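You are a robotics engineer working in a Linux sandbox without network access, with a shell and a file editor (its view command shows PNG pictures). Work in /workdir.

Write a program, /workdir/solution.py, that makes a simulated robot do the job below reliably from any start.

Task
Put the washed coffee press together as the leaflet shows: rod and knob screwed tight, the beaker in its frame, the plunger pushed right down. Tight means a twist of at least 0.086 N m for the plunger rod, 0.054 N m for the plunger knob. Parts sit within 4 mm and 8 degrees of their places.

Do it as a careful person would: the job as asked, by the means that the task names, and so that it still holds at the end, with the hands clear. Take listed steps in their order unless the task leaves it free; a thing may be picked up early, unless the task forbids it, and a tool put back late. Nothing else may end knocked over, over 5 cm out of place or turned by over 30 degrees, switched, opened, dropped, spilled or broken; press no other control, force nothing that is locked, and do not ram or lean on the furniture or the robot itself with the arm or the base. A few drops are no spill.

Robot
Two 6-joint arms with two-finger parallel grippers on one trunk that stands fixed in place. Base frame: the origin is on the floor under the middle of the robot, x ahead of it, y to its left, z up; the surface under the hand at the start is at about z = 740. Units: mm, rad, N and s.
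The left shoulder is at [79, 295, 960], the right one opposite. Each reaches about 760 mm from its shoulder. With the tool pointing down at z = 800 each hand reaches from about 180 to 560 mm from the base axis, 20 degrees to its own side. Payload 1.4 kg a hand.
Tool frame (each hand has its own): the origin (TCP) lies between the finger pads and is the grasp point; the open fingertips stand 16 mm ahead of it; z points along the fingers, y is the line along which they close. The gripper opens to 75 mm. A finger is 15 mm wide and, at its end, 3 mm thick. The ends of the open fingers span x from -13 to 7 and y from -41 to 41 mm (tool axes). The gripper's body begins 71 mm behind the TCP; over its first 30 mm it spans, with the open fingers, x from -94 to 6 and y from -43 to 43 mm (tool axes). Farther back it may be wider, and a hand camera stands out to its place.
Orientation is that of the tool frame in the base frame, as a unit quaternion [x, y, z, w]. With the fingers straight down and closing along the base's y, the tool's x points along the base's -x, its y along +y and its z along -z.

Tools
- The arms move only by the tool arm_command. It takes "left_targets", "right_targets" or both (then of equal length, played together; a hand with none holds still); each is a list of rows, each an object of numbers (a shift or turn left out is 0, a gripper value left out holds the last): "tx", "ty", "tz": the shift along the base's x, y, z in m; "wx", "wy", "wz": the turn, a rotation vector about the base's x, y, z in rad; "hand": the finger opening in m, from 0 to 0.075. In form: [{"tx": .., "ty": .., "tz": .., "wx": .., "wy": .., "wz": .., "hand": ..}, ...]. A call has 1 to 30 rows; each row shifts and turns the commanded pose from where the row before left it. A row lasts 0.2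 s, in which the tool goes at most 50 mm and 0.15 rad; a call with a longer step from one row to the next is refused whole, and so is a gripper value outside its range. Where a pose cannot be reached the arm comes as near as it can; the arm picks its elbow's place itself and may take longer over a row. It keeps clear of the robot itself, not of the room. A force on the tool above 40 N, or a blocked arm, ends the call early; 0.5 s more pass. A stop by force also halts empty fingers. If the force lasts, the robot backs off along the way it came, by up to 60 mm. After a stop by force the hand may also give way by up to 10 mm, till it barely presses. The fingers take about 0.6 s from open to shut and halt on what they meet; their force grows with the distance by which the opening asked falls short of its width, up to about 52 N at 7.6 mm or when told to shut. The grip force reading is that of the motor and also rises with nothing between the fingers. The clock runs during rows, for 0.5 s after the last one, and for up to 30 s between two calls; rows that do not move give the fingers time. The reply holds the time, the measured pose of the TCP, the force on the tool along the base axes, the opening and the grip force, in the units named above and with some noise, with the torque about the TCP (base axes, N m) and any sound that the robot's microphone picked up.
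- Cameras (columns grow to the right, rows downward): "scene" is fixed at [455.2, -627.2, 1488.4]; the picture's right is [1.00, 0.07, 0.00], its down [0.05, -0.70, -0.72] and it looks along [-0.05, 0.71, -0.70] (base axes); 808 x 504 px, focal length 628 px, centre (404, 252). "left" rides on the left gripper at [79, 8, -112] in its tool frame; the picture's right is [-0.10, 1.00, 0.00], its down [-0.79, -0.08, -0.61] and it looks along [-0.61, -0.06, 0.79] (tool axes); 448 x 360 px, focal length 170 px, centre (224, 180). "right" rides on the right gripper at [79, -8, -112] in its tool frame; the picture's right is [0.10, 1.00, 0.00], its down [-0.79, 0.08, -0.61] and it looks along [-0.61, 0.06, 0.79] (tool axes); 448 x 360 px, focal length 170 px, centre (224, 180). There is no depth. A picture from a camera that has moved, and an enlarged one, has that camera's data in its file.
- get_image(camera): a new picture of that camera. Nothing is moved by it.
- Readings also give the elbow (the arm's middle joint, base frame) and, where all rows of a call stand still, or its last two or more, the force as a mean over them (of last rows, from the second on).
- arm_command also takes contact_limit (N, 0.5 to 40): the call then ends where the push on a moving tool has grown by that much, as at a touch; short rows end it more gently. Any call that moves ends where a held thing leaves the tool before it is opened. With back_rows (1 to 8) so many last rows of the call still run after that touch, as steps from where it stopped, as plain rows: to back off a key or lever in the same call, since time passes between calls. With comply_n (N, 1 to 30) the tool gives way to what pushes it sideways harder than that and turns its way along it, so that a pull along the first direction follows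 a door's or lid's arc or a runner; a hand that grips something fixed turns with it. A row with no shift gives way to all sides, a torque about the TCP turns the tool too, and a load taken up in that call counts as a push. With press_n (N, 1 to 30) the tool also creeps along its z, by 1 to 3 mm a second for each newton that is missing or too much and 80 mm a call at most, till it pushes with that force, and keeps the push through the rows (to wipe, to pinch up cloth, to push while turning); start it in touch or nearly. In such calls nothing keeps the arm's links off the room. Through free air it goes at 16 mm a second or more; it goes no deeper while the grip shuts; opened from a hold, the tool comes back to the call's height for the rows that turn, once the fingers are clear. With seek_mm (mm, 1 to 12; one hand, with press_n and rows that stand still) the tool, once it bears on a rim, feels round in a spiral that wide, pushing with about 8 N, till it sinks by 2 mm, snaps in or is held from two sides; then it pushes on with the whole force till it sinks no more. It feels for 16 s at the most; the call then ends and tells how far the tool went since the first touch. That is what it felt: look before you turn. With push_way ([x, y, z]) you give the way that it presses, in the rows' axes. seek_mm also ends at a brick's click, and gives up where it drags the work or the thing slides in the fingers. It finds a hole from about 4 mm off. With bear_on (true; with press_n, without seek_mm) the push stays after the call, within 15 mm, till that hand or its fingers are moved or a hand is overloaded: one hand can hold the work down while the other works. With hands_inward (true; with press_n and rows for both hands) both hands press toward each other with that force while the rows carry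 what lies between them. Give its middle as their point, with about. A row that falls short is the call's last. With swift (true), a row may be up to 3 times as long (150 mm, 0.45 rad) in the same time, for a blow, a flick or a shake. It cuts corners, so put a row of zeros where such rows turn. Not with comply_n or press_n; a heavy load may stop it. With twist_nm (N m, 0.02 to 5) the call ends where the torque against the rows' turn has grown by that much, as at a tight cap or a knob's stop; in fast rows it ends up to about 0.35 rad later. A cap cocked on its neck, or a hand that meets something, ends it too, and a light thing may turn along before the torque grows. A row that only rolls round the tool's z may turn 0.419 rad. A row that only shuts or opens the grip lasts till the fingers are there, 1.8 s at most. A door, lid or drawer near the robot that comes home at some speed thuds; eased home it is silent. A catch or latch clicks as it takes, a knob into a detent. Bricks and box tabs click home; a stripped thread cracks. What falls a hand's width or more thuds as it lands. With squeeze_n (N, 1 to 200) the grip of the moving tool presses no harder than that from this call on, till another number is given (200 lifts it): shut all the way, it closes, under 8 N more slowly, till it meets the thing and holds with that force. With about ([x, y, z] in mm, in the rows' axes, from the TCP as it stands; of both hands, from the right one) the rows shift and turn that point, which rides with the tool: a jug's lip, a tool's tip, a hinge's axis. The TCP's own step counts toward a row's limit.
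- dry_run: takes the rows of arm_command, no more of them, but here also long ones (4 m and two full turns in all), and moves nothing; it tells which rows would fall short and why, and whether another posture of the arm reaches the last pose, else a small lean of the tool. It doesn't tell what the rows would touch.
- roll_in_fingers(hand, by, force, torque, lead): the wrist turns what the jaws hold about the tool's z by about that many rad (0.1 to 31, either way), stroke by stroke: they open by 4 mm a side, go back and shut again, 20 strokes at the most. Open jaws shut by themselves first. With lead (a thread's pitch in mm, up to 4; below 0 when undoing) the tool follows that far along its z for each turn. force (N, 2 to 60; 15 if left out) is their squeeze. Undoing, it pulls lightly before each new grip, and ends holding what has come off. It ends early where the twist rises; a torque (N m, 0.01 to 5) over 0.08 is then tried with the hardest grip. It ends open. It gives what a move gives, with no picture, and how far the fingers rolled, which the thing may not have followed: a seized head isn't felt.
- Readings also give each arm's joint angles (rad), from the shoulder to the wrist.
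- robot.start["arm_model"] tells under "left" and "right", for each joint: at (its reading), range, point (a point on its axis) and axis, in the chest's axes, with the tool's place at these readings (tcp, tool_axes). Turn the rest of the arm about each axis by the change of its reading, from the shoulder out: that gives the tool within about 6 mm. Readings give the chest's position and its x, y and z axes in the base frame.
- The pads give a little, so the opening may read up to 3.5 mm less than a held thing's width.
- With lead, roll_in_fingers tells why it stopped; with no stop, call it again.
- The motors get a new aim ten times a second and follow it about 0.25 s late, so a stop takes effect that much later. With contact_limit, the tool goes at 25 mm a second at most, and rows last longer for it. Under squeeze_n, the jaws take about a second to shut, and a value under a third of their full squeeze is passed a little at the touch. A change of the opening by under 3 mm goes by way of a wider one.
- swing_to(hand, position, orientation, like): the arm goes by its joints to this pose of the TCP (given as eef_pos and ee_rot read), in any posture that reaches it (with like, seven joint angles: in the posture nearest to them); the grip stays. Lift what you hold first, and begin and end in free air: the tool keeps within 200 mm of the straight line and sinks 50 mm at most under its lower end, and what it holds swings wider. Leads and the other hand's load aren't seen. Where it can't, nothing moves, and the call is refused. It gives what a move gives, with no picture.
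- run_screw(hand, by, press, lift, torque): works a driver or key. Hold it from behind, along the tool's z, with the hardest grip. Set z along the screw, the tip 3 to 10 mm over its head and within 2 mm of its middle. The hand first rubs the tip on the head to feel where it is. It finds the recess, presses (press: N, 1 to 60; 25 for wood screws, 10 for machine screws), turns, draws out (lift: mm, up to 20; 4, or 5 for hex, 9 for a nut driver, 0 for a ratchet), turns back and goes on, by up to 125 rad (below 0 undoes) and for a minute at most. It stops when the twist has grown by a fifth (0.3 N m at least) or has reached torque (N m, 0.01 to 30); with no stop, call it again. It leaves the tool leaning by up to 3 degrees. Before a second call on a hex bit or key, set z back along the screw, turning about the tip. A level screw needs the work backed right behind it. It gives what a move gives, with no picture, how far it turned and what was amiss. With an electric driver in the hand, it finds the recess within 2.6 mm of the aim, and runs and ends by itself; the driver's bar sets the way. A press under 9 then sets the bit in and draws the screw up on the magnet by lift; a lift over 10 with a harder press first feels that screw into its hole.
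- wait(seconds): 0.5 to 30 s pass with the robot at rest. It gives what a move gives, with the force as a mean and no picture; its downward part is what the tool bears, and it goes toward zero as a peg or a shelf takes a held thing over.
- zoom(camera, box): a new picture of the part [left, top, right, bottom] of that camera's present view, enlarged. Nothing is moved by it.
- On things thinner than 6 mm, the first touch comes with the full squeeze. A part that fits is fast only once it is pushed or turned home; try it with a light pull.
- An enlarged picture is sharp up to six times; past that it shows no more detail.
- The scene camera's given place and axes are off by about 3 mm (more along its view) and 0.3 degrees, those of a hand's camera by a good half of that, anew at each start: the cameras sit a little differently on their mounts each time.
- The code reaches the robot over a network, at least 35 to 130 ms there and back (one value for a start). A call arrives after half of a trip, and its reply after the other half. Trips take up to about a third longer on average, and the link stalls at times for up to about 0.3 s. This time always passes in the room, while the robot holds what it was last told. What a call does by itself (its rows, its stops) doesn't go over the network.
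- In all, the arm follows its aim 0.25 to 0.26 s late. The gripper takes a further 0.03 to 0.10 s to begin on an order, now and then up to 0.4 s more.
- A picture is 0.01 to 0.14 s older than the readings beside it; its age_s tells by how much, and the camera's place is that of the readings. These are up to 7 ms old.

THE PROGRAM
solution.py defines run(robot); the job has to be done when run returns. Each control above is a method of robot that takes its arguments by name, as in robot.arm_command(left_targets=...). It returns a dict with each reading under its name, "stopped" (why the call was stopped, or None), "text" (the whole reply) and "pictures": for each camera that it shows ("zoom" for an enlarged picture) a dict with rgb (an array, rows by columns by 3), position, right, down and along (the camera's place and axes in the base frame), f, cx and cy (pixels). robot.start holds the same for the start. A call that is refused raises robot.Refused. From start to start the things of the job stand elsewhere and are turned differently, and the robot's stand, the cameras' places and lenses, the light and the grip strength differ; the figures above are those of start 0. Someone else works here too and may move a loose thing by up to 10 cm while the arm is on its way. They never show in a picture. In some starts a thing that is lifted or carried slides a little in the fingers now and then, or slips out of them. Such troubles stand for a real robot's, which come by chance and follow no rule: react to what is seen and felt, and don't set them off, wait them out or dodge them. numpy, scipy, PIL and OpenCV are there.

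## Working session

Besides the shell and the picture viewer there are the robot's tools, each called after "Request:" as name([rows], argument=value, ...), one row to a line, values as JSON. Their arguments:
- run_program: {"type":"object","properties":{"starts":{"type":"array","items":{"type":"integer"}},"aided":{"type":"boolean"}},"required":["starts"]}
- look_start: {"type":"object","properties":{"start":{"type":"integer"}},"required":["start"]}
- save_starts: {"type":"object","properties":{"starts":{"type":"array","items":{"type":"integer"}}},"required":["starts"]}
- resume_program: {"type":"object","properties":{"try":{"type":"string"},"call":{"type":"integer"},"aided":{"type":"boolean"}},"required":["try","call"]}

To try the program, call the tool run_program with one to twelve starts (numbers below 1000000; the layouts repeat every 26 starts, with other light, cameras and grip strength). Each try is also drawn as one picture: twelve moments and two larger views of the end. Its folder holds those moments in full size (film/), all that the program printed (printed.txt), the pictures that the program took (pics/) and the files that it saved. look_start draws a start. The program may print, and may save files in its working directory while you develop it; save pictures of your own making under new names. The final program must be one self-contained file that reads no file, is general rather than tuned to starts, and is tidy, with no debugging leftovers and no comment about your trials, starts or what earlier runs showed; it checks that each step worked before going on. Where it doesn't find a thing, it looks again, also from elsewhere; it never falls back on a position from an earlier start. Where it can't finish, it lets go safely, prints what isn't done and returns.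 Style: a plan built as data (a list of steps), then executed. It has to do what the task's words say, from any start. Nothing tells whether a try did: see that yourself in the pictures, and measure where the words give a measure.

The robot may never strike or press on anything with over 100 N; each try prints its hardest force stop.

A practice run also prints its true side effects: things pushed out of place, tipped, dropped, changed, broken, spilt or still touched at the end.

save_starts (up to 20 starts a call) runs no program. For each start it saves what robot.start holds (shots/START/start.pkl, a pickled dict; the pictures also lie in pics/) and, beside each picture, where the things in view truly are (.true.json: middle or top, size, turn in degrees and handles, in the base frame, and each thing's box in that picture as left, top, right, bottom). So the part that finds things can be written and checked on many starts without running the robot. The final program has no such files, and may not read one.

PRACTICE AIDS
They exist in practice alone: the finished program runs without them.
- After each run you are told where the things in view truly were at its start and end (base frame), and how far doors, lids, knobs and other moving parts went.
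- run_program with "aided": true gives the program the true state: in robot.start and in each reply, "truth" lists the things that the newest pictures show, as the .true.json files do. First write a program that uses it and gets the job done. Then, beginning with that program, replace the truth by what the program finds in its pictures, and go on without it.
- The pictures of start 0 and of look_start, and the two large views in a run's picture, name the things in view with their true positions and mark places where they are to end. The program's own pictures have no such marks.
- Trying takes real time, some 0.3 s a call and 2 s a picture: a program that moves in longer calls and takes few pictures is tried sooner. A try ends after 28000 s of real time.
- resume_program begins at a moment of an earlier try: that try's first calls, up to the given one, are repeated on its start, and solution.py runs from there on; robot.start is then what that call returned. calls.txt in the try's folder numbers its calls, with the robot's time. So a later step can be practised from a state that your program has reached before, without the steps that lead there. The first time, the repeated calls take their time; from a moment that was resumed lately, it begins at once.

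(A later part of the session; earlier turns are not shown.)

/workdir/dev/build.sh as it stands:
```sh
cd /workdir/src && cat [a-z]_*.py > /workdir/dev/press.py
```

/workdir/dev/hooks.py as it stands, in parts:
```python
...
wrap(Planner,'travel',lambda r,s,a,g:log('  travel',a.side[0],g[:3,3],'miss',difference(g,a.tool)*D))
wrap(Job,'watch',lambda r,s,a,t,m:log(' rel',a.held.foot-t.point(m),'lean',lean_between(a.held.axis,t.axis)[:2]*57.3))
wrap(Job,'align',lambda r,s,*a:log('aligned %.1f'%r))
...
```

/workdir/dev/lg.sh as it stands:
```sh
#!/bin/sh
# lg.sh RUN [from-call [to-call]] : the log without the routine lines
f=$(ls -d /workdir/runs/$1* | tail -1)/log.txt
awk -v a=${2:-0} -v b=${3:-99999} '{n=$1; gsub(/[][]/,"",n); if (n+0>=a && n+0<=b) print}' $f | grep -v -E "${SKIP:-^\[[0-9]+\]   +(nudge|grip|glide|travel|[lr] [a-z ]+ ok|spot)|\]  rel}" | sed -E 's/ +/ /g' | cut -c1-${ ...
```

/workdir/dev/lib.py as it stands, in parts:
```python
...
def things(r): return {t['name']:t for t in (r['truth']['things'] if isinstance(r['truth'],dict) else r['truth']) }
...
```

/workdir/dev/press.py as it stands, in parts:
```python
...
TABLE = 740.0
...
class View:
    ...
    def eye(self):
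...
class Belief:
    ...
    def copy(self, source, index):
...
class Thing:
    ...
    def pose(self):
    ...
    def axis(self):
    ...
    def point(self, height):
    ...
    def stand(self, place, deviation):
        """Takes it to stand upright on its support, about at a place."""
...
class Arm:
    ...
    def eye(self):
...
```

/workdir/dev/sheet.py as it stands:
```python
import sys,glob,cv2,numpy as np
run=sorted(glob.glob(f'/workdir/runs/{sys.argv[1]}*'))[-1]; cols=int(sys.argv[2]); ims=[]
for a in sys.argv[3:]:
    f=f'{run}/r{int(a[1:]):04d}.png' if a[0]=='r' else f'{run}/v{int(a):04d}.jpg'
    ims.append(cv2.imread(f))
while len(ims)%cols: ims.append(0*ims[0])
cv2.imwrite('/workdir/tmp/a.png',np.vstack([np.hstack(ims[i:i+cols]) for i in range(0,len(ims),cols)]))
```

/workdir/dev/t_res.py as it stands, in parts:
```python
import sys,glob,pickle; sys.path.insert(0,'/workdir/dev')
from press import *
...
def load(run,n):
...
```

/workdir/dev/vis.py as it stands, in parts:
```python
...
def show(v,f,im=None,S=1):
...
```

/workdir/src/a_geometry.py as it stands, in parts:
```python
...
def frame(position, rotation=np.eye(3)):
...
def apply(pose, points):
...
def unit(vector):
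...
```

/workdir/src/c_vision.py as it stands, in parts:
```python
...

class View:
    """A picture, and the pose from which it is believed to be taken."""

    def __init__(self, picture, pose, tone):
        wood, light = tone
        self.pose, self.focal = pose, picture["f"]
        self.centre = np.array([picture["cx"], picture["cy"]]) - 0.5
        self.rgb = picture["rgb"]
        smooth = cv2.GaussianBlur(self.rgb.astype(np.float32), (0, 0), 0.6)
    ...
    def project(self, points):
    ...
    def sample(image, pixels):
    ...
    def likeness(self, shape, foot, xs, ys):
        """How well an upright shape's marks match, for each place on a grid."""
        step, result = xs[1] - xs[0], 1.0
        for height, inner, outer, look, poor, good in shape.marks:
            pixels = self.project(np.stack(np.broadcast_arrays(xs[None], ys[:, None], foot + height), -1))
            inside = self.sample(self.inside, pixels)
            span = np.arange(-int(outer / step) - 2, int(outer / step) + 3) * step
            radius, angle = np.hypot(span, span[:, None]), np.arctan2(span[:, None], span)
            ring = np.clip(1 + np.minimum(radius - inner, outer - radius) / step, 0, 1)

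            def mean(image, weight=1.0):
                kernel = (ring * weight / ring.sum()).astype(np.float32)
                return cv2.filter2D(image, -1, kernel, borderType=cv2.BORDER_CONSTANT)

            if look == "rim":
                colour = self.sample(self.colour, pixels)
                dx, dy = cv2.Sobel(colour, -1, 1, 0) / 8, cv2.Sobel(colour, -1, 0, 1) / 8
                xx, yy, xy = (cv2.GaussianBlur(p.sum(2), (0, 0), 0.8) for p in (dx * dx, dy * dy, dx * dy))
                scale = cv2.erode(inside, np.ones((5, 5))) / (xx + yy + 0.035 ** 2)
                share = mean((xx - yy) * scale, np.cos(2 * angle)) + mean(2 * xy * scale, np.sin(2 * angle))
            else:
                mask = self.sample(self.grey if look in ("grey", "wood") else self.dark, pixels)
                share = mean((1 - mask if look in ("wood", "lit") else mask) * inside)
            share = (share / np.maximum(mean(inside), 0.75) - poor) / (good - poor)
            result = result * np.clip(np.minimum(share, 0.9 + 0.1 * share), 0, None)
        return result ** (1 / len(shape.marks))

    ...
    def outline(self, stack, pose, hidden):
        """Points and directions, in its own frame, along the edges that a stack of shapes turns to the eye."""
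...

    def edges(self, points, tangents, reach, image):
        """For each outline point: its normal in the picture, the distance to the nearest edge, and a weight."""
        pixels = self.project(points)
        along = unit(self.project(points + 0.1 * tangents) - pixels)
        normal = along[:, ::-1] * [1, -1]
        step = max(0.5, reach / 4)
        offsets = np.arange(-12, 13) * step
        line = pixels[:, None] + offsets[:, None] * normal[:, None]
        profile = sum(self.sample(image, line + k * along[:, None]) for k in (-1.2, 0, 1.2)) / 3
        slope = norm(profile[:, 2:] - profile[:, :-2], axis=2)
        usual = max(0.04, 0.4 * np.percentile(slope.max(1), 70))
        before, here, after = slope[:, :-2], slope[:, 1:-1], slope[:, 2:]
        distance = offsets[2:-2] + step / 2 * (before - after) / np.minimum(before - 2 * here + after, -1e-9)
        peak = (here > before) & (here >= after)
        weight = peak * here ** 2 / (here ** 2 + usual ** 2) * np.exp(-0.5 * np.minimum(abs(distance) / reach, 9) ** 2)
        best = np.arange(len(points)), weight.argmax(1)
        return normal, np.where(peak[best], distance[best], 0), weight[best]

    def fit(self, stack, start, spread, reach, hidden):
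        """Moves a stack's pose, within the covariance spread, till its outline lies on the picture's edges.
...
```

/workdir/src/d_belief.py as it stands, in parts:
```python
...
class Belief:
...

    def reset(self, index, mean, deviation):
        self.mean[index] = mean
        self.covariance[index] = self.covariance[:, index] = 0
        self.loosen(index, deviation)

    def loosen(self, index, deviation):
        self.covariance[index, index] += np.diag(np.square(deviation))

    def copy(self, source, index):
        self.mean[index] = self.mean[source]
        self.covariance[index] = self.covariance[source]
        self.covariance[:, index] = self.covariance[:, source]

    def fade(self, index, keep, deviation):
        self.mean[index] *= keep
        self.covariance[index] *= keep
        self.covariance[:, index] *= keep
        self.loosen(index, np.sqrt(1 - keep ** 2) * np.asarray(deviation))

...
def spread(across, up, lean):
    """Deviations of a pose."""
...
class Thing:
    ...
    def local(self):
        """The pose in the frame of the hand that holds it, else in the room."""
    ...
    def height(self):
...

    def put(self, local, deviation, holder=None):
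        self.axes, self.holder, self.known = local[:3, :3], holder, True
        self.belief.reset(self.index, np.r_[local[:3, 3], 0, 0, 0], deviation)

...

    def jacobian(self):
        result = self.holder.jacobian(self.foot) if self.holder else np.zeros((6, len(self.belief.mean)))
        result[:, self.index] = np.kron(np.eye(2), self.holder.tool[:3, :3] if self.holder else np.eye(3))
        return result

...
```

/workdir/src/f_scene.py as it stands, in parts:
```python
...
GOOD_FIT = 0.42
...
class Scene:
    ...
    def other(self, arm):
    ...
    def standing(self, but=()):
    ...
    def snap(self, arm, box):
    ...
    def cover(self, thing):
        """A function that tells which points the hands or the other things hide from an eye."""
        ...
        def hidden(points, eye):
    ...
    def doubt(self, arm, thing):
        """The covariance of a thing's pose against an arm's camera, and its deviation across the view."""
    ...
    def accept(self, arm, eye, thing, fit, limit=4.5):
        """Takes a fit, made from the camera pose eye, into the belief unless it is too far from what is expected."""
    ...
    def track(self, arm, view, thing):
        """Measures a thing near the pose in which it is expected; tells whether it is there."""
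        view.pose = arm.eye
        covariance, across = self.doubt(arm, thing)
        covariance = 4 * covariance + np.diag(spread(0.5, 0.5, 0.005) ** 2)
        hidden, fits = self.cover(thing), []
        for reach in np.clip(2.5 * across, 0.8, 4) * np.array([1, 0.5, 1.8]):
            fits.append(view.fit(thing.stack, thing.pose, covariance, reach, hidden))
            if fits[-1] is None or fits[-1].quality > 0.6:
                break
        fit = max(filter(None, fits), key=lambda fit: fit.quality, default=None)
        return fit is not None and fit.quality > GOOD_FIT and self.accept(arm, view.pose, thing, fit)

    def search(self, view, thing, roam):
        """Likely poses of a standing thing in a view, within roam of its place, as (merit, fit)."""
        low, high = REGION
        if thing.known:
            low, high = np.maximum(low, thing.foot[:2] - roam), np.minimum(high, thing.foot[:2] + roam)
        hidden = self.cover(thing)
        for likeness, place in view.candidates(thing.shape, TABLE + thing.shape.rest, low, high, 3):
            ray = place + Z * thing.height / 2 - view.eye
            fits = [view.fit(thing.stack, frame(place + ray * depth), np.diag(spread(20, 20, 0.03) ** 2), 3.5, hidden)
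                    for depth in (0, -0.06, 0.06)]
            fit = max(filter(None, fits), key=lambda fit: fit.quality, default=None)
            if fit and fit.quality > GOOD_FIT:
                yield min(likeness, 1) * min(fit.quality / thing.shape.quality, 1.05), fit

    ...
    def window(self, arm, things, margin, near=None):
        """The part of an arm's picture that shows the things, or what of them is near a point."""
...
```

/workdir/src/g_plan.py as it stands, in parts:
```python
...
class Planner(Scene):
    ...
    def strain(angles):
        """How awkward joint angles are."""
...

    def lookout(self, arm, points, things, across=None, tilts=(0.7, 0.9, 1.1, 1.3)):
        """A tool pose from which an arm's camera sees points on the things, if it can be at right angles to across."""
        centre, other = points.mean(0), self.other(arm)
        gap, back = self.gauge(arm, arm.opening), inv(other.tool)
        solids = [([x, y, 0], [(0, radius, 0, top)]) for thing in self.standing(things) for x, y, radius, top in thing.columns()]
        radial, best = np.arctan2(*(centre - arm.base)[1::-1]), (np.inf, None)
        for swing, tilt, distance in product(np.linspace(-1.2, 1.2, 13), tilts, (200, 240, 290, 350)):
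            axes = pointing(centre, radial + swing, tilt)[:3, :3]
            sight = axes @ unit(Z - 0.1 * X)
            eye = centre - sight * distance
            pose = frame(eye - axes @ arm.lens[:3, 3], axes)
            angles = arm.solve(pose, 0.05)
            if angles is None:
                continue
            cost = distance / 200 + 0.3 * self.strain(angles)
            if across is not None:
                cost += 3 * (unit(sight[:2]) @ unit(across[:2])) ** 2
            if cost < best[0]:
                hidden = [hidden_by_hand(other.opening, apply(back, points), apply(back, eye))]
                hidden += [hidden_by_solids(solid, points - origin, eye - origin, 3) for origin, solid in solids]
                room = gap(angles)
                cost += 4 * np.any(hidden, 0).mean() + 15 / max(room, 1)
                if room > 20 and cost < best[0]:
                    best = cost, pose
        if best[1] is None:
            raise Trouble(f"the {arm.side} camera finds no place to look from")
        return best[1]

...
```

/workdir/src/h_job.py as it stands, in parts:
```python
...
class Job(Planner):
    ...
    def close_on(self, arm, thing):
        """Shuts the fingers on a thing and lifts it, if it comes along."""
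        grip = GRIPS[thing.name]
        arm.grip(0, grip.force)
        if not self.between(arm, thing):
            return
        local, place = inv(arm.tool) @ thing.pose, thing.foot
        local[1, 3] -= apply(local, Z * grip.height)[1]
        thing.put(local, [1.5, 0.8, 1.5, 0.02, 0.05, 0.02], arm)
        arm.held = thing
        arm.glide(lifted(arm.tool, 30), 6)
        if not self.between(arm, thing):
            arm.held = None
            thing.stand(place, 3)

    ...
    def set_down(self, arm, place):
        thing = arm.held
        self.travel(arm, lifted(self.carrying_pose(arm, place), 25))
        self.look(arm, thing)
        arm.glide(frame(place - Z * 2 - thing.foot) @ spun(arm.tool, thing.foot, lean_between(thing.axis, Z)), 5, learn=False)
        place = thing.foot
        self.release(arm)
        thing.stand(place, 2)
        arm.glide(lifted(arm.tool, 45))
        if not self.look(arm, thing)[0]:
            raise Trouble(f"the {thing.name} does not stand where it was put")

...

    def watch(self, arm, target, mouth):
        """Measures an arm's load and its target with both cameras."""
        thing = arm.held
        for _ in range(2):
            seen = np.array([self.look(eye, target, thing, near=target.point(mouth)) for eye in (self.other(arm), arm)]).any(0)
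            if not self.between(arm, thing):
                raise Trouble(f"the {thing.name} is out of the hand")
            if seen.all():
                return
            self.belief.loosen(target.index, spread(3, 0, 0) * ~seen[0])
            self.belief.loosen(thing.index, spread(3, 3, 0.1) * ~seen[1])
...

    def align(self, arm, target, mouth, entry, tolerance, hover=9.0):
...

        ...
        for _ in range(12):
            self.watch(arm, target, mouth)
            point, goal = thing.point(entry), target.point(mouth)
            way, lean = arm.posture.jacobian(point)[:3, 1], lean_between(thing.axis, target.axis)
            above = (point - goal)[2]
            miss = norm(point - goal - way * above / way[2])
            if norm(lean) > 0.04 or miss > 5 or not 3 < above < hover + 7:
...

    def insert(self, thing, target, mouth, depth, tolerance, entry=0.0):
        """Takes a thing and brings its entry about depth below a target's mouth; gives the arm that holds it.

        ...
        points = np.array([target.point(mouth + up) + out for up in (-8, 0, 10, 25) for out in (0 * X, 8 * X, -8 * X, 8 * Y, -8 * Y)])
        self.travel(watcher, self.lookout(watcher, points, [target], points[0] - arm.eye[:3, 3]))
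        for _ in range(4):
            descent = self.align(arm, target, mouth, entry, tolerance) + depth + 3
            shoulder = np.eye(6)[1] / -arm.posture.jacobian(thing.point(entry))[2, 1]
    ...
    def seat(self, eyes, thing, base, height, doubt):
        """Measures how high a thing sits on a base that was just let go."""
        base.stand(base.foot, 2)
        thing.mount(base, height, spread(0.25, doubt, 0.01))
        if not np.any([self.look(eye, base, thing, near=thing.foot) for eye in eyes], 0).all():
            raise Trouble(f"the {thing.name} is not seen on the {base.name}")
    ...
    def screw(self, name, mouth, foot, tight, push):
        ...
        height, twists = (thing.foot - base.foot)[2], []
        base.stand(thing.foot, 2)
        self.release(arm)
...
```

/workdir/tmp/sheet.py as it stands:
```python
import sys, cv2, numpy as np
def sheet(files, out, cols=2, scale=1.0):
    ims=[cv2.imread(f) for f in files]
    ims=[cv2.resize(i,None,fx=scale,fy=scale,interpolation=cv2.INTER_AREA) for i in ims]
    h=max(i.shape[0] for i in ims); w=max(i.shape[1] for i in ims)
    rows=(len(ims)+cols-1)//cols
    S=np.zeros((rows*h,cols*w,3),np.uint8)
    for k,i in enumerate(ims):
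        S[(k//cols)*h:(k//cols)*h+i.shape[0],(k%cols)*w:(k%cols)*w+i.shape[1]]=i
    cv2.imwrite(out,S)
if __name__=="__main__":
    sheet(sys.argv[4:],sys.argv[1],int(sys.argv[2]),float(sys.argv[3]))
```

```bash
cd /workdir; grep -h STEP runs/024*/log.txt; SKIP='nudge|spot' dev/lg.sh 024_start4 45 | head -50; python3 dev/sheet.py 024_start4 4 $(ls runs/024_start4/v*.jpg | tail -4 | sed 's/.*v0*//; s/.jpg//'); cp tmp/a.png tmp/b.png;  python3 dev/sheet.py 024_start7 4 $(ls runs/024_start7/v*.jpg | tail -4 | sed 's/.*v0*//; s/.jpg//'); python3 -c "
import cv2,numpy as np; cv2.imwrite('tmp/a.png',np.vstack([cv2.imread('tmp/b.png'),cv2.imread('tmp/a.png')]))"
```

```text
[0] STEP 0 survey [] t 0 19:33:18
[35] STEP 1 make_room [] t 104.3 19:35:36
[35] STEP 2 stack ['mesh disc', 2.1] t 104.3 19:35:36
    save(job,i); log('STEP',i,step.__name__,args,'t',rec.clock,time.strftime('%H:%M:%S')); step(job,*args)
[0] STEP 0 survey [] t 0 19:33:21
[45] STEP 1 make_room [] t 136.5 19:36:10
[66] STEP 2 stack ['mesh disc', 2.1] t 178.6 19:36:46
    save(job,i); log('STEP',i,step.__name__,args,'t',rec.clock,time.strftime('%H:%M:%S')); step(job,*args)
[0] STEP 0 survey [] t 0 19:33:21
[30] STEP 1 make_room [] t 92.9 19:35:28
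[51] STEP 2 stack ['mesh disc', 2.1] t 135.5 19:36:04
    save(job,i); log('STEP',i,step.__name__,args,'t',rec.clock,time.strftime('%H:%M:%S')); step(job,*args)
[46] travel l [362.3 -11.5 798.4] miss [ 1.3 -0.4 -3.9 0.2 0.3 0.1]
[47] l mesh d ok q0.68 n92 s0.5 sd2.1 [-0.1 0.2 0.7]
[47] l cross ok q0.58 n219 s1.3 sd3.2 [ 0.1 -0.1 -0. ]
[49] travel r [ 265.3 -138.4 945.9] miss [ 1.3 1.1 -0.1 0.2 -0.1 -0. ]
[50] r cross ok q0.63 n298 s1.0 sd4.4 [-0. 0.4 -0. ]
[50] r mesh d ok q0.72 n36 s0.8 sd1.6 [-0. 0.2 0.2]
[51] l cross ok q0.57 n223 s2.1 sd0.4 [ 0.1 -0. -0. ]
[51] l mesh d ok q0.71 n92 s0.3 sd0.2 [-0. 0.1 0. ]
[51] rel [ 0.8 1.1 36.9] lean [0.6 0.8]
[52] glide l miss [-1.5 1. -2.3 0.2 0.3 -0.3]
[53] r cross ok q0.59 n184 s0.4 sd0.2 [ 0.1 0.1 -0. ]
[53] r mesh d ok q0.62 n32 s0.7 sd1.4 [0.4 0.4 0.3]
[54] l cross ok q0.61 n147 s0.5 sd1.1 [-0. 0.1 -0. ]
[54] l mesh d ok q0.69 n92 s0.3 sd0.1 [0. 0. 0.]
[54] rel [ 4.4 -3.2 11.6] lean [0.2 0.3]
[59] r cross ok q0.58 n187 s0.6 sd0.2 [ 0. 0.1 -0. ]
[59] r mesh d ok q0.66 n33 s0.9 sd0.9 [-0.3 -0.3 -0.3]
[60] l cross ok q0.61 n152 s0.9 sd0.8 [ 0. 0. -0.]
[60] l mesh d ok q0.70 n92 s0.3 sd0.1 [0. 0. 0.]
[60] rel [ 3.2 -4.4 11.7] lean [ 0.6 -0.1]
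[62] r cross ok q0.60 n185 s0.6 sd0.2 [ 0. 0.1 -0. ]
[62] r mesh d ok q0.63 n32 s0.5 sd0.6 [-0. 0.1 0. ]
[63] l cross ok q0.60 n152 s0.4 sd0.6 [-0. 0. -0.]
[63] l mesh d ok q0.69 n92 s0.2 sd0.1 [-0. 0. 0.]
[63] rel [ 3.8 -3.9 11.7] lean [0.4 0.1]
[63] aligned 11.7
[65] r cross NO q0.40 n72 s-1.0 sd2.0 
[65] r mesh d ok q0.45 n32 s0.3 sd1.2 [-0. -0.1 -0. ]
[66] l cross NO - sd2.2 
[66] l mesh d ok q0.69 n83 s0.2 sd0.5 [ 0. 0. -0.]
[67] r cross NO q0.40 n71 s-1.0 sd3.6 
[67] r mesh d ok q0.51 n32 s0.3 sd0.6 [0. 0.1 0. ]
[68] l cross NO q0.18 n72 s-1.0 sd3.7 
[68] l mesh d ok q0.69 n83 s0.2 sd0.1 [0. 0. 0.]
[68] FAIL Traceback (most recent call last):
```

View /workdir/tmp/a.png

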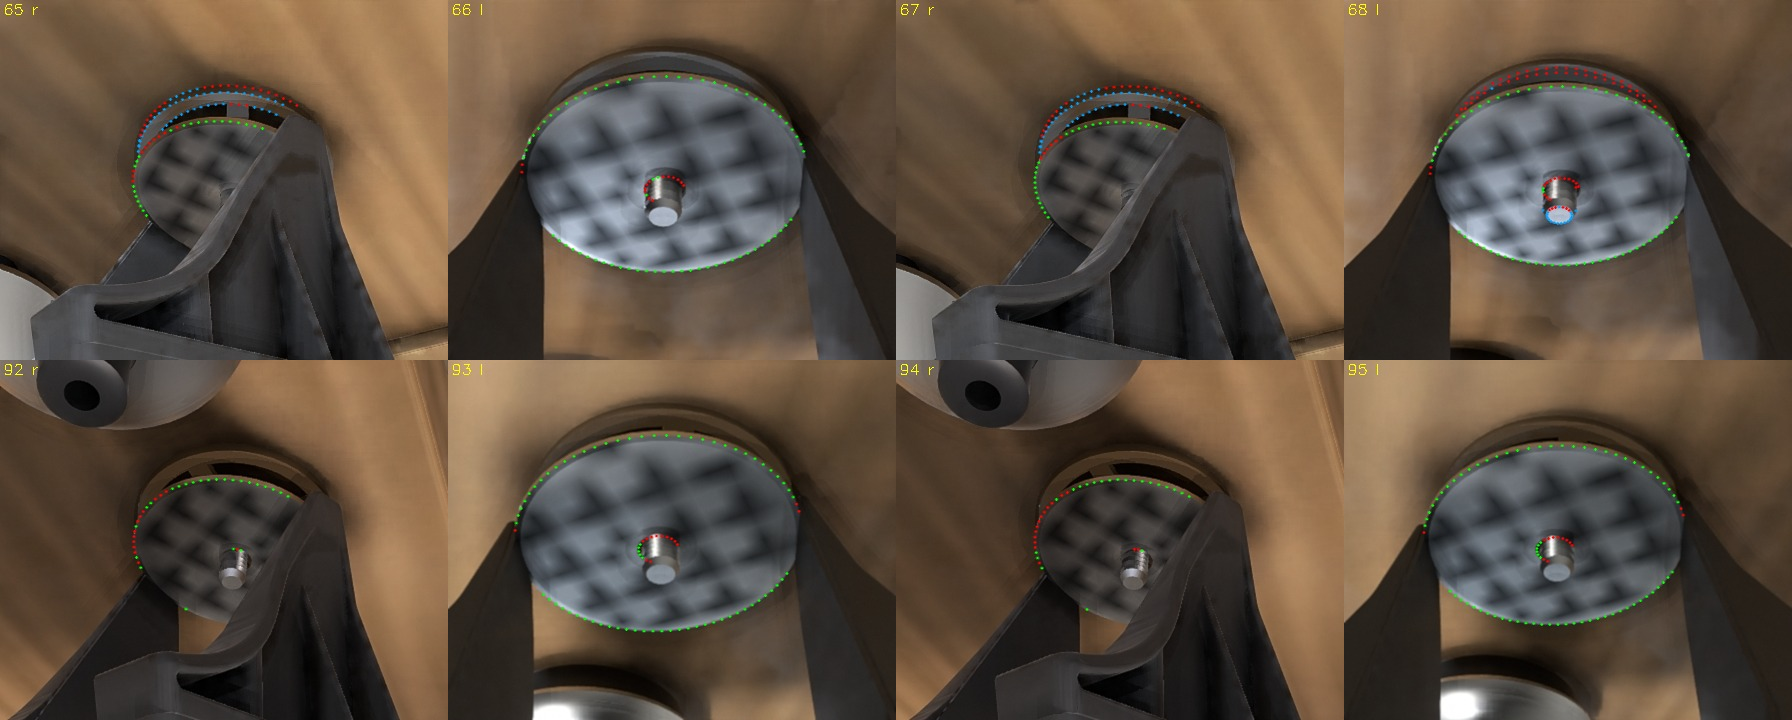

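```bash
cd /workdir; python3 - <<'E'
p='src/h_job.py'; s=open(p).read()
s=s.replace('''    def watch(self, arm, target, mouth):
        """Measures an arm's load and its target with both cameras."""''','''    def watch(self, arm, target, mouth, covered=False):
        """Measures an arm's load and its target with both cameras; a covered target need not show."""''')
s=s.replace("            if seen.all():\n                return\n","            if seen[1] and (seen[0] or covered):\n                return\n")
s=s.replace('''                self.watch(arm, target, mouth)
                offset = thing.point(entry) - target.point(mouth)
                if offset[2] < -0.6 * depth and norm(offset[:2]) < 2 + 2 * tolerance:
                    return arm
''','''                self.watch(arm, target, mouth, covered=True)
                offset = thing.point(entry) - target.point(mouth)
                if offset[2] < -0.6 * depth and norm(offset[:2]) < 7 and thing.axis[2] > 0.99:
                    target.stand(thing.point(entry), 2)
                    return arm
''')
open(p,'w').write(s)
E
sed -i 's/lambda r,s,a,t,m:log/lambda r,s,a,t,m,**k:log/' dev/hooks.py; sh dev/build.sh
```

```text
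(no output)
```

Request:
run_program(starts=[4,7,9])

```text
start 4: the program ran to its end; ended at 133 s after 62 calls; force stops 0; side effects: none; picture: runs/025_start4/film.png
truly, at the start (base frame, mm): cross plate middle [367.0, -20.0, 749.0], turned -124.0 degrees; mesh disc middle [320.0, 136.0, 759.0], turned -90.0 degrees; spring plate middle [415.0, 135.0, 760.0], turned -90.0 degrees; press lid middle [350.0, -143.0, 759.0], turned -54.0 degrees; glass beaker middle [491.0, -142.0, 799.0], turned 106.0 degrees; press frame middle [513.0, 12.0, 793.0], turned 31.0 degrees; plunger rod middle [495.0, 135.0, 822.0], turned 180.0 degrees; plunger knob middle [397.0, -231.0, 752.0], turned -162.0 degrees; drying board middle [400.0, 135.0, 749.0], turned -90.0 degrees; pizza box lid flap middle [435.0, 378.0, 741.0], turned to 0.0 degrees (shut 90.0, open 0.0); tea towel middle [387.0, -407.0, 757.0]
truly, at the end (base frame, mm): cross plate middle [364.0, -18.0, 749.0], turned -125.0 degrees; mesh disc middle [364.0, -18.0, 743.0], turned -148.0 degrees; spring plate middle [415.0, 135.0, 760.0], turned -90.0 degrees; press lid middle [350.0, -143.0, 759.0], turned -54.0 degrees; glass beaker middle [491.0, -142.0, 799.0], turned 106.0 degrees; press frame middle [513.0, 12.0, 793.0], turned 31.0 degrees; plunger rod middle [495.0, 135.0, 822.0], turned 180.0 degrees; plunger knob middle [397.0, -231.0, 752.0], turned -162.0 degrees; drying board middle [400.0, 135.0, 749.0], turned -90.0 degrees; tea towel middle [387.0, -407.0, 757.0]; leaflet middle [740.0, 48.0, 873.0], turned -79.0 degrees; pizza box lid flap middle [435.0, 378.0, 741.0], turned to 0.0 degrees (shut 90.0, open 0.0)
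truly, parts that move: pizza box lid flap turns from 90 (shut) to 0 (open) degrees: 0 at the start, 0 to 0 on the way, 0 at the end; pizza box right lid wing turns from 90 (shut) to 0 (open) degrees: 0 at the start, 0 to 0 on the way, 0 at the end; pizza box lid turns from 90 (shut) to 0 (open) degrees: 0 at the start, 0 to 0 on the way, 0 at the end; pizza box left lid wing turns from 90 (shut) to 0 (open) degrees: 0 at the start, 0 to 0 on the way, 0 at the end; pizza box right back ear turns from 90 (shut) to 0 (open) degrees: 0 at the start, 0 to 0 on the way, 0 at the end; pizza box back wall turns from 90 (shut) to 0 (open) degrees: -0 at the start, -0 to -0 on the way, -0 at the end
[62] Trouble('the mesh disc is not seen on the cross plate')

start 7: the program ran to its end; ended at 212 s after 101 calls; force stops 0; side effects: none; picture: runs/025_start7/film.png
truly, at the start (base frame, mm): cross plate middle [533.0, 59.0, 749.0], turned 79.0 degrees; mesh disc middle [411.0, 187.0, 759.0], turned -72.0 degrees; spring plate middle [501.0, 217.0, 760.0], turned -72.0 degrees; press lid middle [339.0, -18.0, 759.0], turned -12.0 degrees; glass beaker middle [486.0, -180.0, 799.0], turned -85.0 degrees; press frame middle [526.0, -37.0, 793.0], turned -173.0 degrees; plunger rod middle [576.0, 242.0, 822.0], turned -162.0 degrees; plunger knob middle [328.0, -106.0, 752.0], turned 116.0 degrees; tea towel middle [436.0, -407.0, 757.0]; drying board middle [486.0, 212.0, 749.0], turned -72.0 degrees; pizza box lid flap middle [485.0, 377.0, 741.0], turned to 0.0 degrees (shut 90.0, open 0.0); pizza box right lid wing middle [376.0, 487.0, 741.0], turned to 0.0 degrees (shut 90.0, open 0.0)
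truly, at the end (base frame, mm): cross plate middle [346.0, 71.0, 749.0], turned 93.0 degrees; mesh disc middle [345.0, 71.0, 743.0], turned -144.0 degrees; spring plate middle [501.0, 217.0, 760.0], turned -72.0 degrees; press lid middle [339.0, -18.0, 759.0], turned -12.0 degrees; glass beaker middle [486.0, -180.0, 799.0], turned -85.0 degrees; press frame middle [526.0, -37.0, 793.0], turned -173.0 degrees; plunger rod middle [576.0, 242.0, 822.0], turned -162.0 degrees; plunger knob middle [328.0, -106.0, 752.0], turned 116.0 degrees; drying board middle [486.0, 212.0, 749.0], turned -72.0 degrees; pizza box lid flap middle [485.0, 377.0, 741.0], turned to 0.0 degrees (shut 90.0, open 0.0); pizza box right lid wing middle [376.0, 487.0, 741.0], turned to 0.0 degrees (shut 90.0, open 0.0); tea towel middle [436.0, -407.0, 757.0]; leaflet middle [780.0, 20.0, 873.0], turned -85.0 degrees; pizza box lid middle [485.0, 491.0, 741.0], turned to 0.0 degrees (shut 90.0, open 0.0)
truly, parts that move: pizza box lid flap turns from 90 (shut) to 0 (open) degrees: 0 at the start, 0 to 0 on the way, 0 at the end; pizza box right lid wing turns from 90 (shut) to 0 (open) degrees: 0 at the start, 0 to 0 on the way, 0 at the end; pizza box lid turns from 90 (shut) to 0 (open) degrees: 0 at the start, 0 to 0 on the way, 0 at the end; pizza box right back ear turns from 90 (shut) to 0 (open) degrees: 0 at the start, 0 to 0 on the way, 0 at the end; pizza box left lid wing turns from 90 (shut) to 0 (open) degrees: 0 at the start, 0 to 0 on the way, 0 at the end
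[101] Trouble('the mesh disc is not seen on the cross plate')

start 9: the program ran to its end; ended at 172 s after 84 calls; force stops 0; side effects: none; picture: runs/025_start9/film.png
truly, at the start (base frame, mm): cross plate middle [497.0, -71.0, 749.0], turned -103.0 degrees; mesh disc middle [356.0, 34.0, 759.0], turned -81.0 degrees; spring plate middle [450.0, 49.0, 760.0], turned -81.0 degrees; press lid middle [381.0, -90.0, 759.0], turned -64.0 degrees; glass beaker middle [309.0, -273.0, 799.0], turned -98.0 degrees; press frame middle [462.0, -249.0, 793.0], turned 116.0 degrees; plunger rod middle [529.0, 61.0, 822.0], turned -171.0 degrees; plunger knob middle [408.0, -371.0, 752.0], turned 105.0 degrees; drying board middle [435.0, 47.0, 749.0], turned -81.0 degrees; pizza box lid flap middle [435.0, 227.0, 741.0], turned to 0.0 degrees (shut 90.0, open 0.0); pizza box right lid wing middle [326.0, 337.0, 741.0], turned to 0.0 degrees (shut 90.0, open 0.0); pizza box lid middle [435.0, 341.0, 741.0], turned to 0.0 degrees (shut 90.0, open 0.0); tea towel middle [386.0, -557.0, 757.0]
truly, at the end (base frame, mm): cross plate middle [306.0, -128.0, 749.0], turned -95.0 degrees; mesh disc middle [306.0, -128.0, 743.0], turned -77.0 degrees; spring plate middle [450.0, 49.0, 760.0], turned -81.0 degrees; press lid middle [381.0, -90.0, 759.0], turned -64.0 degrees; glass beaker middle [309.0, -273.0, 799.0], turned -98.0 degrees; press frame middle [462.0, -249.0, 793.0], turned 116.0 degrees; plunger rod middle [529.0, 61.0, 822.0], turned -171.0 degrees; plunger knob middle [408.0, -371.0, 752.0], turned 105.0 degrees; drying board middle [435.0, 47.0, 749.0], turned -81.0 degrees; pizza box lid flap middle [435.0, 227.0, 741.0],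 turned to 0.0 degrees (shut 90.0, open 0.0); pizza box right lid wing middle [326.0, 337.0, 741.0], turned to 0.0 degrees (shut 90.0, open 0.0); pizza box lid middle [435.0, 341.0, 741.0], turned to 0.0 degrees (shut 90.0, open 0.0); pizza box left lid wing middle [544.0, 337.0, 741.0], turned to 0.0 degrees (shut 90.0, open 0.0); leaflet middle [740.0, -98.0, 873.0], turned -95.0 degrees; tea towel middle [386.0, -557.0, 757.0]; pizza box right back ear middle [317.0, 460.0, 741.0], turned to 0.0 degrees (shut 90.0, open 0.0)
truly, parts that move: pizza box lid flap turns from 90 (shut) to 0 (open) degrees: 0 at the start, 0 to 0 on the way, 0 at the end; pizza box right lid wing turns from 90 (shut) to 0 (open) degrees: 0 at the start, 0 to 0 on the way, 0 at the end; pizza box lid turns from 90 (shut) to 0 (open) degrees: 0 at the start, 0 to 0 on the way, 0 at the end; pizza box left lid wing turns from 90 (shut) to 0 (open) degrees: 0 at the start, 0 to 0 on the way, 0 at the end; pizza box right back ear turns from 90 (shut) to 0 (open) degrees: 0 at the start, 0 to 0 on the way, 0 at the end; pizza box back wall turns from 90 (shut) to 0 (open) degrees: -0 at the start, -0 to -0 on the way, -0 at the end; pizza box right side turns from 90 (shut) to 0 (open) degrees: 0 at the start, 0 to 0 on the way, 0 at the end
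[84] Trouble('the mesh disc is not seen on the cross plate')
```

```bash
cd /workdir; for s in 4 7 9; do echo == $s; dev/lg.sh 025_start$s | grep -v -E ' rel |^ ' | tail -32 | tr '\n' '|' | cut -c1-2000; echo; done
```

```text
== 4
[0] STEP 0 survey [] t 0 19:38:40|[30] STEP 1 make_room [] t 82.6 19:40:13|[30] STEP 2 stack ['mesh disc', 2.1] t 82.6 19:40:13|[30] grasp mesh disc left tilt 0.26 [-32.2 22. 132.1 11.7 -4.4 -16.8]|[54] aligned 11.9|[57] inserted|[61] l cross NO - sd3.3 |[62] r cross NO - sd1.4 |[62] FAIL Traceback (most recent call last):|press.Trouble: the mesh disc is not seen on the cross plate||

== 7
[0] STEP 0 survey [] t 0 19:38:41|[45] STEP 1 make_room [] t 122.9 19:41:04|[45] grasp cross plate left tilt 0.55 [-24. 52.5 82.3 16.9 14.5 25. ]|[65] STEP 2 stack ['mesh disc', 2.1] t 162.2 19:41:31|[65] grasp mesh disc left tilt 0.26 [-17.9 32.3 114.7 18.8 -4.4 -16.8]|[93] aligned 10.6|[95] r cross NO - sd2.0 |[96] l cross NO - sd2.1 |[96] inserted|[100] l cross NO - sd2.7 |[101] r cross NO - sd1.4 |[101] FAIL Traceback (most recent call last):|press.Trouble: the mesh disc is not seen on the cross plate||

== 9
[0] STEP 0 survey [] t 0 19:38:38|[30] STEP 1 make_room [] t 84.4 19:40:22|[30] grasp cross plate right tilt 0.26 [28.8 58.4 66.9 39.8 0. -0. ]|[49] STEP 2 stack ['mesh disc', 2.1] t 123.5 19:40:57|[49] grasp mesh disc right tilt 0.26 [49.4 47.6 86.4 31.2 2.2 8.4]|[67] l cross NO q0.17 n289 s-1.0 sd9.0 |[67] l mesh d NO q0.27 n75 s-1.0 sd8.3 |[70] l cross NO q0.17 n258 s-1.0 sd9.0 |[70] l mesh d NO q0.29 n68 s-1.0 sd8.8 |[75] l cross NO q0.17 n258 s-1.0 sd9.0 |[75] l mesh d NO q0.27 n66 s-1.0 sd8.7 |[76] aligned 8.1|[78] l cross NO q0.26 n105 s-1.0 sd9.1 |[79] r cross NO - sd2.2 |[79] inserted|[83] l cross NO q0.26 n116 s-1.0 sd2.8 |[83] l mesh d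 NO q0.32 n98 s-1.0 sd2.8 |[84] r cross NO - sd2.7 |[84] FAIL Traceback (most recent call last):|press.Trouble: the mesh disc is not seen on the cross plate||
```

```bash
cd /workdir; python3 - <<'E'
p='src/c_vision.py'; s=open(p).read()
s=s.replace('''                colour = self.sample(self.colour, pixels)
                dx, dy = cv2.Sobel(colour, -1, 1, 0) / 8, cv2.Sobel(colour, -1, 0, 1) / 8
                xx, yy, xy = (cv2.GaussianBlur(p.sum(2), (0, 0), 0.8) for p in (dx * dx, dy * dy, dx * dy))
                scale = cv2.erode(inside, np.ones((5, 5))) / (xx + yy + 0.035 ** 2)
                share = mean((xx - yy) * scale, np.cos(2 * angle)) + mean(2 * xy * scale, np.sin(2 * angle))
''','''                cosine, sine = grain(self.sample(self.colour, pixels)) * cv2.erode(inside, np.ones((5, 5)))
                share = mean(cosine, np.cos(2 * angle)) + mean(sine, np.sin(2 * angle))
''')
s=s.replace('''class View:''','''def grain(image):
    """The cosine and sine of twice the direction across the edges at each pixel; small where there is no edge."""
    dx, dy = cv2.Sobel(image, -1, 1, 0) / 8, cv2.Sobel(image, -1, 0, 1) / 8
    xx, yy, xy = (cv2.GaussianBlur(p.sum(2), (0, 0), 0.8) for p in (dx * dx, dy * dy, dx * dy))
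    return np.array([xx - yy, 2 * xy]) / (xx + yy + 0.035 ** 2)


class View:''')
s=s.replace('''    def edges(self''','''    def shifts(self, stack, pose, deviation, hidden, count):
        """The shifts across the view, of about that deviation, that best lay a stack's outline on edges."""
        points, tangents = self.outline(stack, pose, hidden)
        points, tangents = apply(pose, points), tangents @ pose[:3, :3].T
        seen = ~hidden(points, self.eye)
        if seen.sum() < 12:
            return
        points, tangents = points[seen], tangents[seen]
        step = np.median((points - self.eye) @ self.pose[:3, 2]) / self.focal
        scale = min(1, 1.3 * step)
        image = grain(cv2.resize(self.colour, None, fx=scale, fy=scale, interpolation=cv2.INTER_AREA))
        along = unit(self.project(points + 0.1 * tangents) - self.project(points)) @ [1j, 1]
        reach = int(np.clip(3 * deviation, 4, 30) * scale / step)
        grid = np.mgrid[-reach:reach + 1, -reach:reach + 1].reshape(2, -1).T
        pixels = (self.project(points) + 0.5) * scale - 0.5 + grid[:, None]
        score = self.sample(image[0], pixels) @ (along ** 2).real - self.sample(image[1], pixels) @ (along ** 2).imag
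        grid = grid * step / scale
        score = score / len(points) - 0.01 * (norm(grid, axis=1) / deviation) ** 2
        for _ in range(count):
            best = grid[score.argmax()]
            yield self.pose[:3, :2] @ best
            score[norm(grid - best, axis=1) < 2.5] = -np.inf

    def edges(self''')
open(p,'w').write(s)
p='src/f_scene.py'; s=open(p).read()
a=s.index("        hidden, fits = self.cover(thing), []"); b=s.index("        fit = max(filter(None, fits), key=lambda fit: fit.quality, default=None)\n        return fit is not None")
s=s[:a]+'''        hidden = self.cover(thing)
        fits = [view.fit(thing.stack, thing.pose, covariance, np.clip(2.5 * across, 0.8, 3), hidden)]
        if across > 1.5 or not fits[0] or fits[0].quality < 0.5:
            fits += [view.fit(thing.stack, frame(shift) @ thing.pose, covariance, 1.4, hidden)
                     for shift in view.shifts(thing.stack, thing.pose, across + 1, hidden, 2)]
'''+s[b:]
open(p,'w').write(s)
p='src/h_job.py'; s=open(p).read()
s=s.replace("for eye in eyes], 0).all():","for eye in eyes], 0)[1]:")
open(p,'w').write(s)
E
sh dev/build.sh; cat > dev/t_track.py <<'E'
"""t_track.py run:n:thing,thing ... : repeats a look offline and draws it"""
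import sys,time; sys.path.insert(0,'/workdir/dev')
from t_res import *
import harness as H
H.log=lambda *a:print(*a)
ims=[]
for a in sys.argv[1:]:
    run,n,names=a.split(':'); job,arm,v=load(run,int(n)); v.over=v.rgb.copy(); t0=time.time(); print(a,end='')
    for name in names.split(','): job.track(arm,v,[t for k,t in job.things.items() if k.startswith(name)][0])
    cv2.putText(v.over,f'{a} {time.time()-t0:.2f}s',(3,14),0,.45,(255,255,0)); ims.append(v.over[...,::-1])
c=min(4,len(ims))
while len(ims)%c: ims.append(0*ims[0])
cv2.imwrite('/workdir/tmp/a.png',np.vstack([np.hstack(ims[i:i+c]) for i in range(0,len(ims),c)]))
E
python3 dev/t_track.py 025_start9:67:cr,me 025_start9:70:cr,me 025_start9:83:cr,me 025_start4:61:cr,me; SKIP=nudge dev/lg.sh 025_start9 0 68 | grep -E '^\[[0-9]+\] (l |travel l|spot l)' | cut -c1-110
```

```text
025_start9:67:cr,me   l cross  NO q0.29 n290 s-1.0 sd9.0 
   l mesh d NO q0.39 n57 s-1.0 sd8.3 
025_start9:70:cr,me   l cross  ok q0.48 n238 s1.7 sd9.0 [-0.   0.2  0. ]
   l mesh d NO q0.41 n67 s-1.0 sd1.4 
025_start9:83:cr,me   l cross  NO q0.25 n101 s-1.0 sd2.8 
   l mesh d ok q0.75 n96 s3.8 sd2.8 [0.3 0.2 6.4]
025_start4:61:cr,me   l cross  NO q0.19 n244 s-1.0 sd3.3 
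   l mesh d ok q0.80 n87 s0.6 sd3.3 [ 0.1 -0.1  0.8]
[3] travel l [ 310. 140. 1010.] miss [-1. 0. 2.1 -0.2 -0. 0.2]
[4] spot l [('mesh d', 356, 41, 1.0), ('spring', 450, 58, 1.0), ('cross ', 500, -62, 0.9), ('lid', 385, -84, 0
[5] spot l []
[13] travel l [ 340. 200. 1010.] miss [ 0.1 0.4 -1.4 0.2 -0.3 -0.3]
[14] spot l [('spring', 449, 59, 3.0), ('mesh d', 355, 43, 3.0), ('lid', 382, -82, 3.9), ('cross ', 498, -61, 
[14] spot l [('rod', 528, 73, 0.9), ('frame', 477, -260, 1.8)]
[15] spot l []
[15] spot l []
[23] travel l [ 320. 260. 1000.] miss [-1.1 0.6 1.8 0.1 -0.3 -0. ]
[24] spot l [('spring', 449, 60, 5.1), ('mesh d', 355, 43, 4.8), ('rod', 529, 73, 2.8), ('cross ', 498, -60, 5
[24] spot l []
[25] spot l []
[25] spot l []
[66] travel l [283.4 37. 860.6] miss [ 0.7 -2.3 1. -0.2 -0.4 -0.3]
[67] l cross NO q0.17 n289 s-1.0 sd9.0 
[67] spot l []
[67] l mesh d NO q0.27 n75 s-1.0 sd8.3 
```

View /workdir/tmp/a.png

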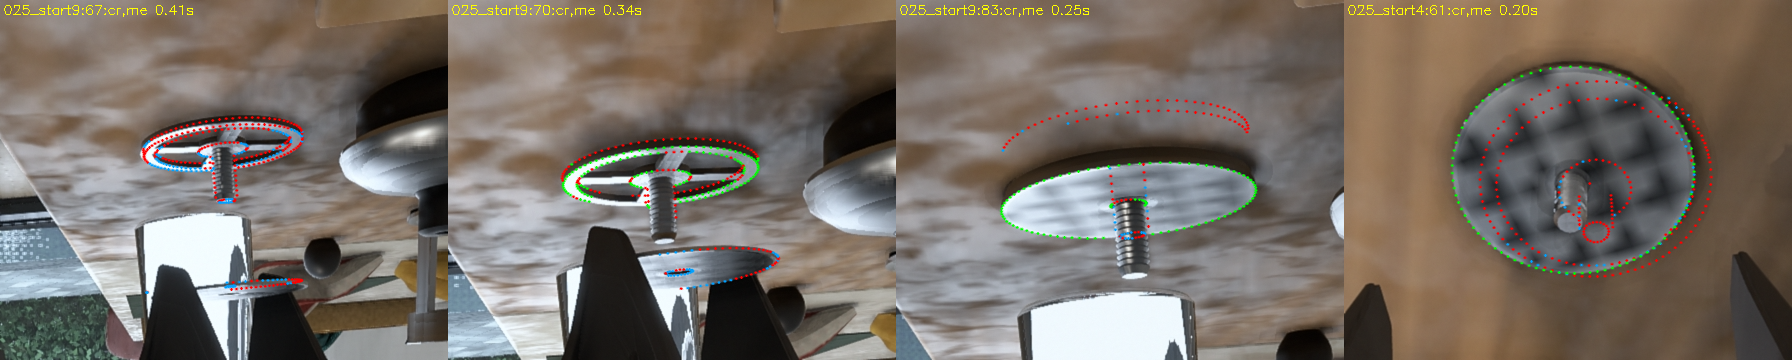

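```bash
cd /workdir; python3 - <<'E'
p='src/d_belief.py'; s=open(p).read()
a=s.index("    def reset(self"); b=s.index("    def loosen(")
s=s[:a]+'''    def reset(self, index, mean, deviation, like=None):
        """Sets a block anew; like is the Jacobian of what it is derived from."""
        rows = np.zeros_like(self.covariance[index]) if like is None else like @ self.covariance
        self.mean[index], self.covariance[index], self.covariance[:, index] = mean, rows, rows.T
        self.covariance[index, index] = 0 if like is None else rows @ like.T
        self.loosen(index, deviation)

'''+s[b:]
a=s.index("    def copy(self"); b=s.index("    def fade(")
s=s[:a]+s[b:]
a=s.index("    def put(self"); b=s.index("    def jacobian(self):\n        result = self.holder")
s=s[:a]+'''    def put(self, local, deviation, holder=None, like=None):
        self.axes, self.holder, self.known = local[:3, :3], holder, True
        self.belief.reset(self.index, np.r_[local[:3, 3], 0, 0, 0], deviation, like)

    def stand(self, place, deviation, guide=None):
        """Takes it to stand upright on its support, about at a place that is known from the thing guide."""
        like = guide and guide.jacobian() * spread(1, 0, 0)[:, None]
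        self.put(frame([*place[:2], TABLE + self.shape.rest]), spread(deviation, 0.2, 0.003), like=like)

    def mount(self, base, height, deviation):
        """Takes it to sit on the axis of a standing thing, about at a height."""
        self.put(base.pose @ frame(Z * height), deviation, like=base.jacobian())

'''+s[b:]
open(p,'w').write(s)
p='src/h_job.py'; s=open(p).read()
s=s.replace("thing.stand(place, 2)","thing.stand(place, 2, thing)").replace("target.stand(thing.point(entry), 2)","target.stand(thing.point(entry), 1.5, thing)")
s=s.replace("base.stand(base.foot, 2)","base.stand(base.foot, 2, base)").replace("base.stand(thing.foot, 2)","base.stand(thing.foot, 2, thing)").replace("thing.stand(place, 3)","thing.stand(place, 3, thing)")
s=s.replace('''points[0] - arm.eye[:3, 3]))
''','''points[0] - arm.eye[:3, 3]))
        self.orient(watcher, target)
''')
open(p,'w').write(s)
p='src/f_scene.py'; s=open(p).read()
s=s.replace('''        return fit is not None and fit.quality > GOOD_FIT and self.accept(arm, view.pose, thing, fit)''',
'''        enough = np.interp(across, [2.5, 6], [GOOD_FIT, 0.52])
        return fit is not None and fit.quality > enough and self.accept(arm, view.pose, thing, fit)''')
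s=s.rstrip()+'''

    def orient(self, arm, target):
        """Lets a camera that is unsure of its pose measure the things round a target."""
        if self.doubt(arm, target)[1] > 3:
            around = [thing for thing in self.standing() if norm(thing.foot - target.foot) < 170]
            view = self.snap(arm, self.window(arm, around, 0))
            for thing in sorted(around, key=lambda thing: -thing.shape.quality):
                self.track(arm, view, thing)


'''
open(p,'w').write(s)
p='src/g_plan.py'; s=open(p).read()
s=s.replace("tilts=(0.7, 0.9, 1.1, 1.3)","tilts=(0.55, 0.75, 0.95, 1.15, 1.3)").replace("cost = distance / 200 + 0.3 * self.strain(angles)","cost = distance / 200 + 0.3 * self.strain(angles) + 4 * (tilt - 0.8) ** 2")
open(p,'w').write(s)
E
sh dev/build.sh; python3 - <<'E'
import sys; sys.path.insert(0,'/workdir/dev')
from t_res import *
job,arm,v=load('025_start9',67); b=job.things['cross plate']; m=job.things['mesh disc']
print(job.doubt(arm,b)[1],job.doubt(job.other(arm),b)[1]); b.stand(m.foot,1.5,m); print(job.doubt(arm,b)[1],job.doubt(job.other(arm),b)[1], np.linalg.eigvalsh(job.belief.covariance).min())
m.mount(b,2,spread(.2,2,.01)); print(job.doubt(job.other(arm),m)[1], np.linalg.eigvalsh(job.belief.covariance).min())
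E
cat > solution.py <<'E'
import sys; sys.path.insert(0,'/workdir/dev')
import harness as H, hooks
def run(robot): H.run(robot,'/workdir/runs/025_start4/step2.pkl')
E
```

```text
8.978866932602193 0.4297220632501042
9.026049615265402 1.5230839793718018 9.999962380506489e-11
1.892064407250543 9.999976564036699e-11
```

Request:
resume_program(try="025_start4", call=30)

```text
start 4: the program ran to its end; ended at 336 s after 192 calls; force stops 0; side effects: press rod is still touched; picture: runs/026_start4/film.png
truly, at the start (base frame, mm): cross plate middle [367.0, -20.0, 749.0], turned -124.0 degrees; mesh disc middle [320.0, 136.0, 759.0], turned -90.0 degrees; spring plate middle [415.0, 135.0, 760.0], turned -90.0 degrees; press lid middle [350.0, -143.0, 759.0], turned -54.0 degrees; glass beaker middle [491.0, -142.0, 799.0], turned 106.0 degrees; press frame middle [513.0, 12.0, 793.0], turned 31.0 degrees; plunger rod middle [495.0, 135.0, 822.0], turned 180.0 degrees; plunger knob middle [397.0, -231.0, 752.0], turned -162.0 degrees; drying board middle [400.0, 135.0, 749.0], turned -90.0 degrees; pizza box lid flap middle [435.0, 378.0, 741.0], turned to 0.0 degrees (shut 90.0, open 0.0); tea towel middle [387.0, -407.0, 757.0]
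truly, at the end (base frame, mm): cross plate middle [360.0, -17.0, 749.0], turned -124.0 degrees; mesh disc middle [360.0, -17.0, 743.0], turned -147.0 degrees; spring plate middle [360.0, -17.0, 745.0], turned -115.0 degrees; press lid middle [350.0, -143.0, 759.0], turned -54.0 degrees; glass beaker middle [491.0, -142.0, 799.0], turned 106.0 degrees; press frame middle [513.0, 12.0, 793.0], turned 31.0 degrees; plunger rod middle [362.0, -18.0, 829.0], turned -163.0 degrees; plunger knob middle [397.0, -231.0, 752.0], turned -162.0 degrees; drying board middle [400.0, 135.0, 749.0], turned -90.0 degrees; tea towel middle [387.0, -407.0, 757.0]; leaflet middle [740.0, 48.0, 873.0], turned -79.0 degrees; pizza box lid flap middle [435.0, 378.0, 741.0], turned to 0.0 degrees (shut 90.0, open 0.0)
truly, parts that move: pizza box lid flap turns from 90 (shut) to 0 (open) degrees: 0 at the start, 0 to 0 on the way, 0 at the end; pizza box right lid wing turns from 90 (shut) to 0 (open) degrees: 0 at the start, 0 to 0 on the way, 0 at the end; pizza box lid turns from 90 (shut) to 0 (open) degrees: 0 at the start, 0 to 0 on the way, 0 at the end; pizza box left lid wing turns from 90 (shut) to 0 (open) degrees: 0 at the start, 0 to 0 on the way, 0 at the end; pizza box right back ear turns from 90 (shut) to 0 (open) degrees: 0 at the start, 0 to 0 on the way, 0 at the end; pizza box back wall turns from 90 (shut) to 0 (open) degrees: -0 at the start, -0 to -0 on the way, -0 at the end
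[222] Trouble('no free way back for the right arm')
```

```bash
cd /workdir; dev/lg.sh 026_start4 | grep -v -E '^ ' | tail -70 | cut -c1-100 | tr '\n' '|'
```

```text
[30] STEP 2 stack ['mesh disc', 2.1] t 0 19:45:04|[30] grasp mesh disc left tilt 0.26 [-32.2 22. 132.1 11.7 -4.4 -16.8]|[49] r spring NO - sd0.5 |[74] aligned 12.0|[77] inserted|[81] l cross NO q0.14 n128 s-1.0 sd2.9 |[82] r cross NO q0.30 n95 s-1.0 sd1.3 |[82] seat mesh disc 1.5 [358.7 -10.2] off |[82] STEP 3 stack ['spring plate', 3.2] t 147.4 19:46:22|[82] grasp spring plate left tilt 0.55 [-27. 26.7 129.7 -6.3 -10.3 -17.2]|[111] aligned 10.7|[113] r spring NO q0.34 n136 s-1.0 sd1.1 |[114] inserted|[119] seat spring plate 3.4 [356.2 -11.2] off |[119] STEP 4 screw ['rod', 18, 7, 0.086, 17] t 203.1 19:47:27|[119] grasp rod left tilt 0.26 [-19.9 38.9 75. 51.2 -0. -0. ]|[149] r cross NO q0.53 n423 s5.0 sd0.1 |[157] r cross NO q0.45 n422 s7.0 sd0.1 |[158] aligned 7.2|[162] wiggle|[191] aligned 11.6|[195] wiggle|[219] aligned 3.4|[222] inserted|[222] FAIL Traceback (most recent call last):|press.Trouble: no free way back for the right arm||
```

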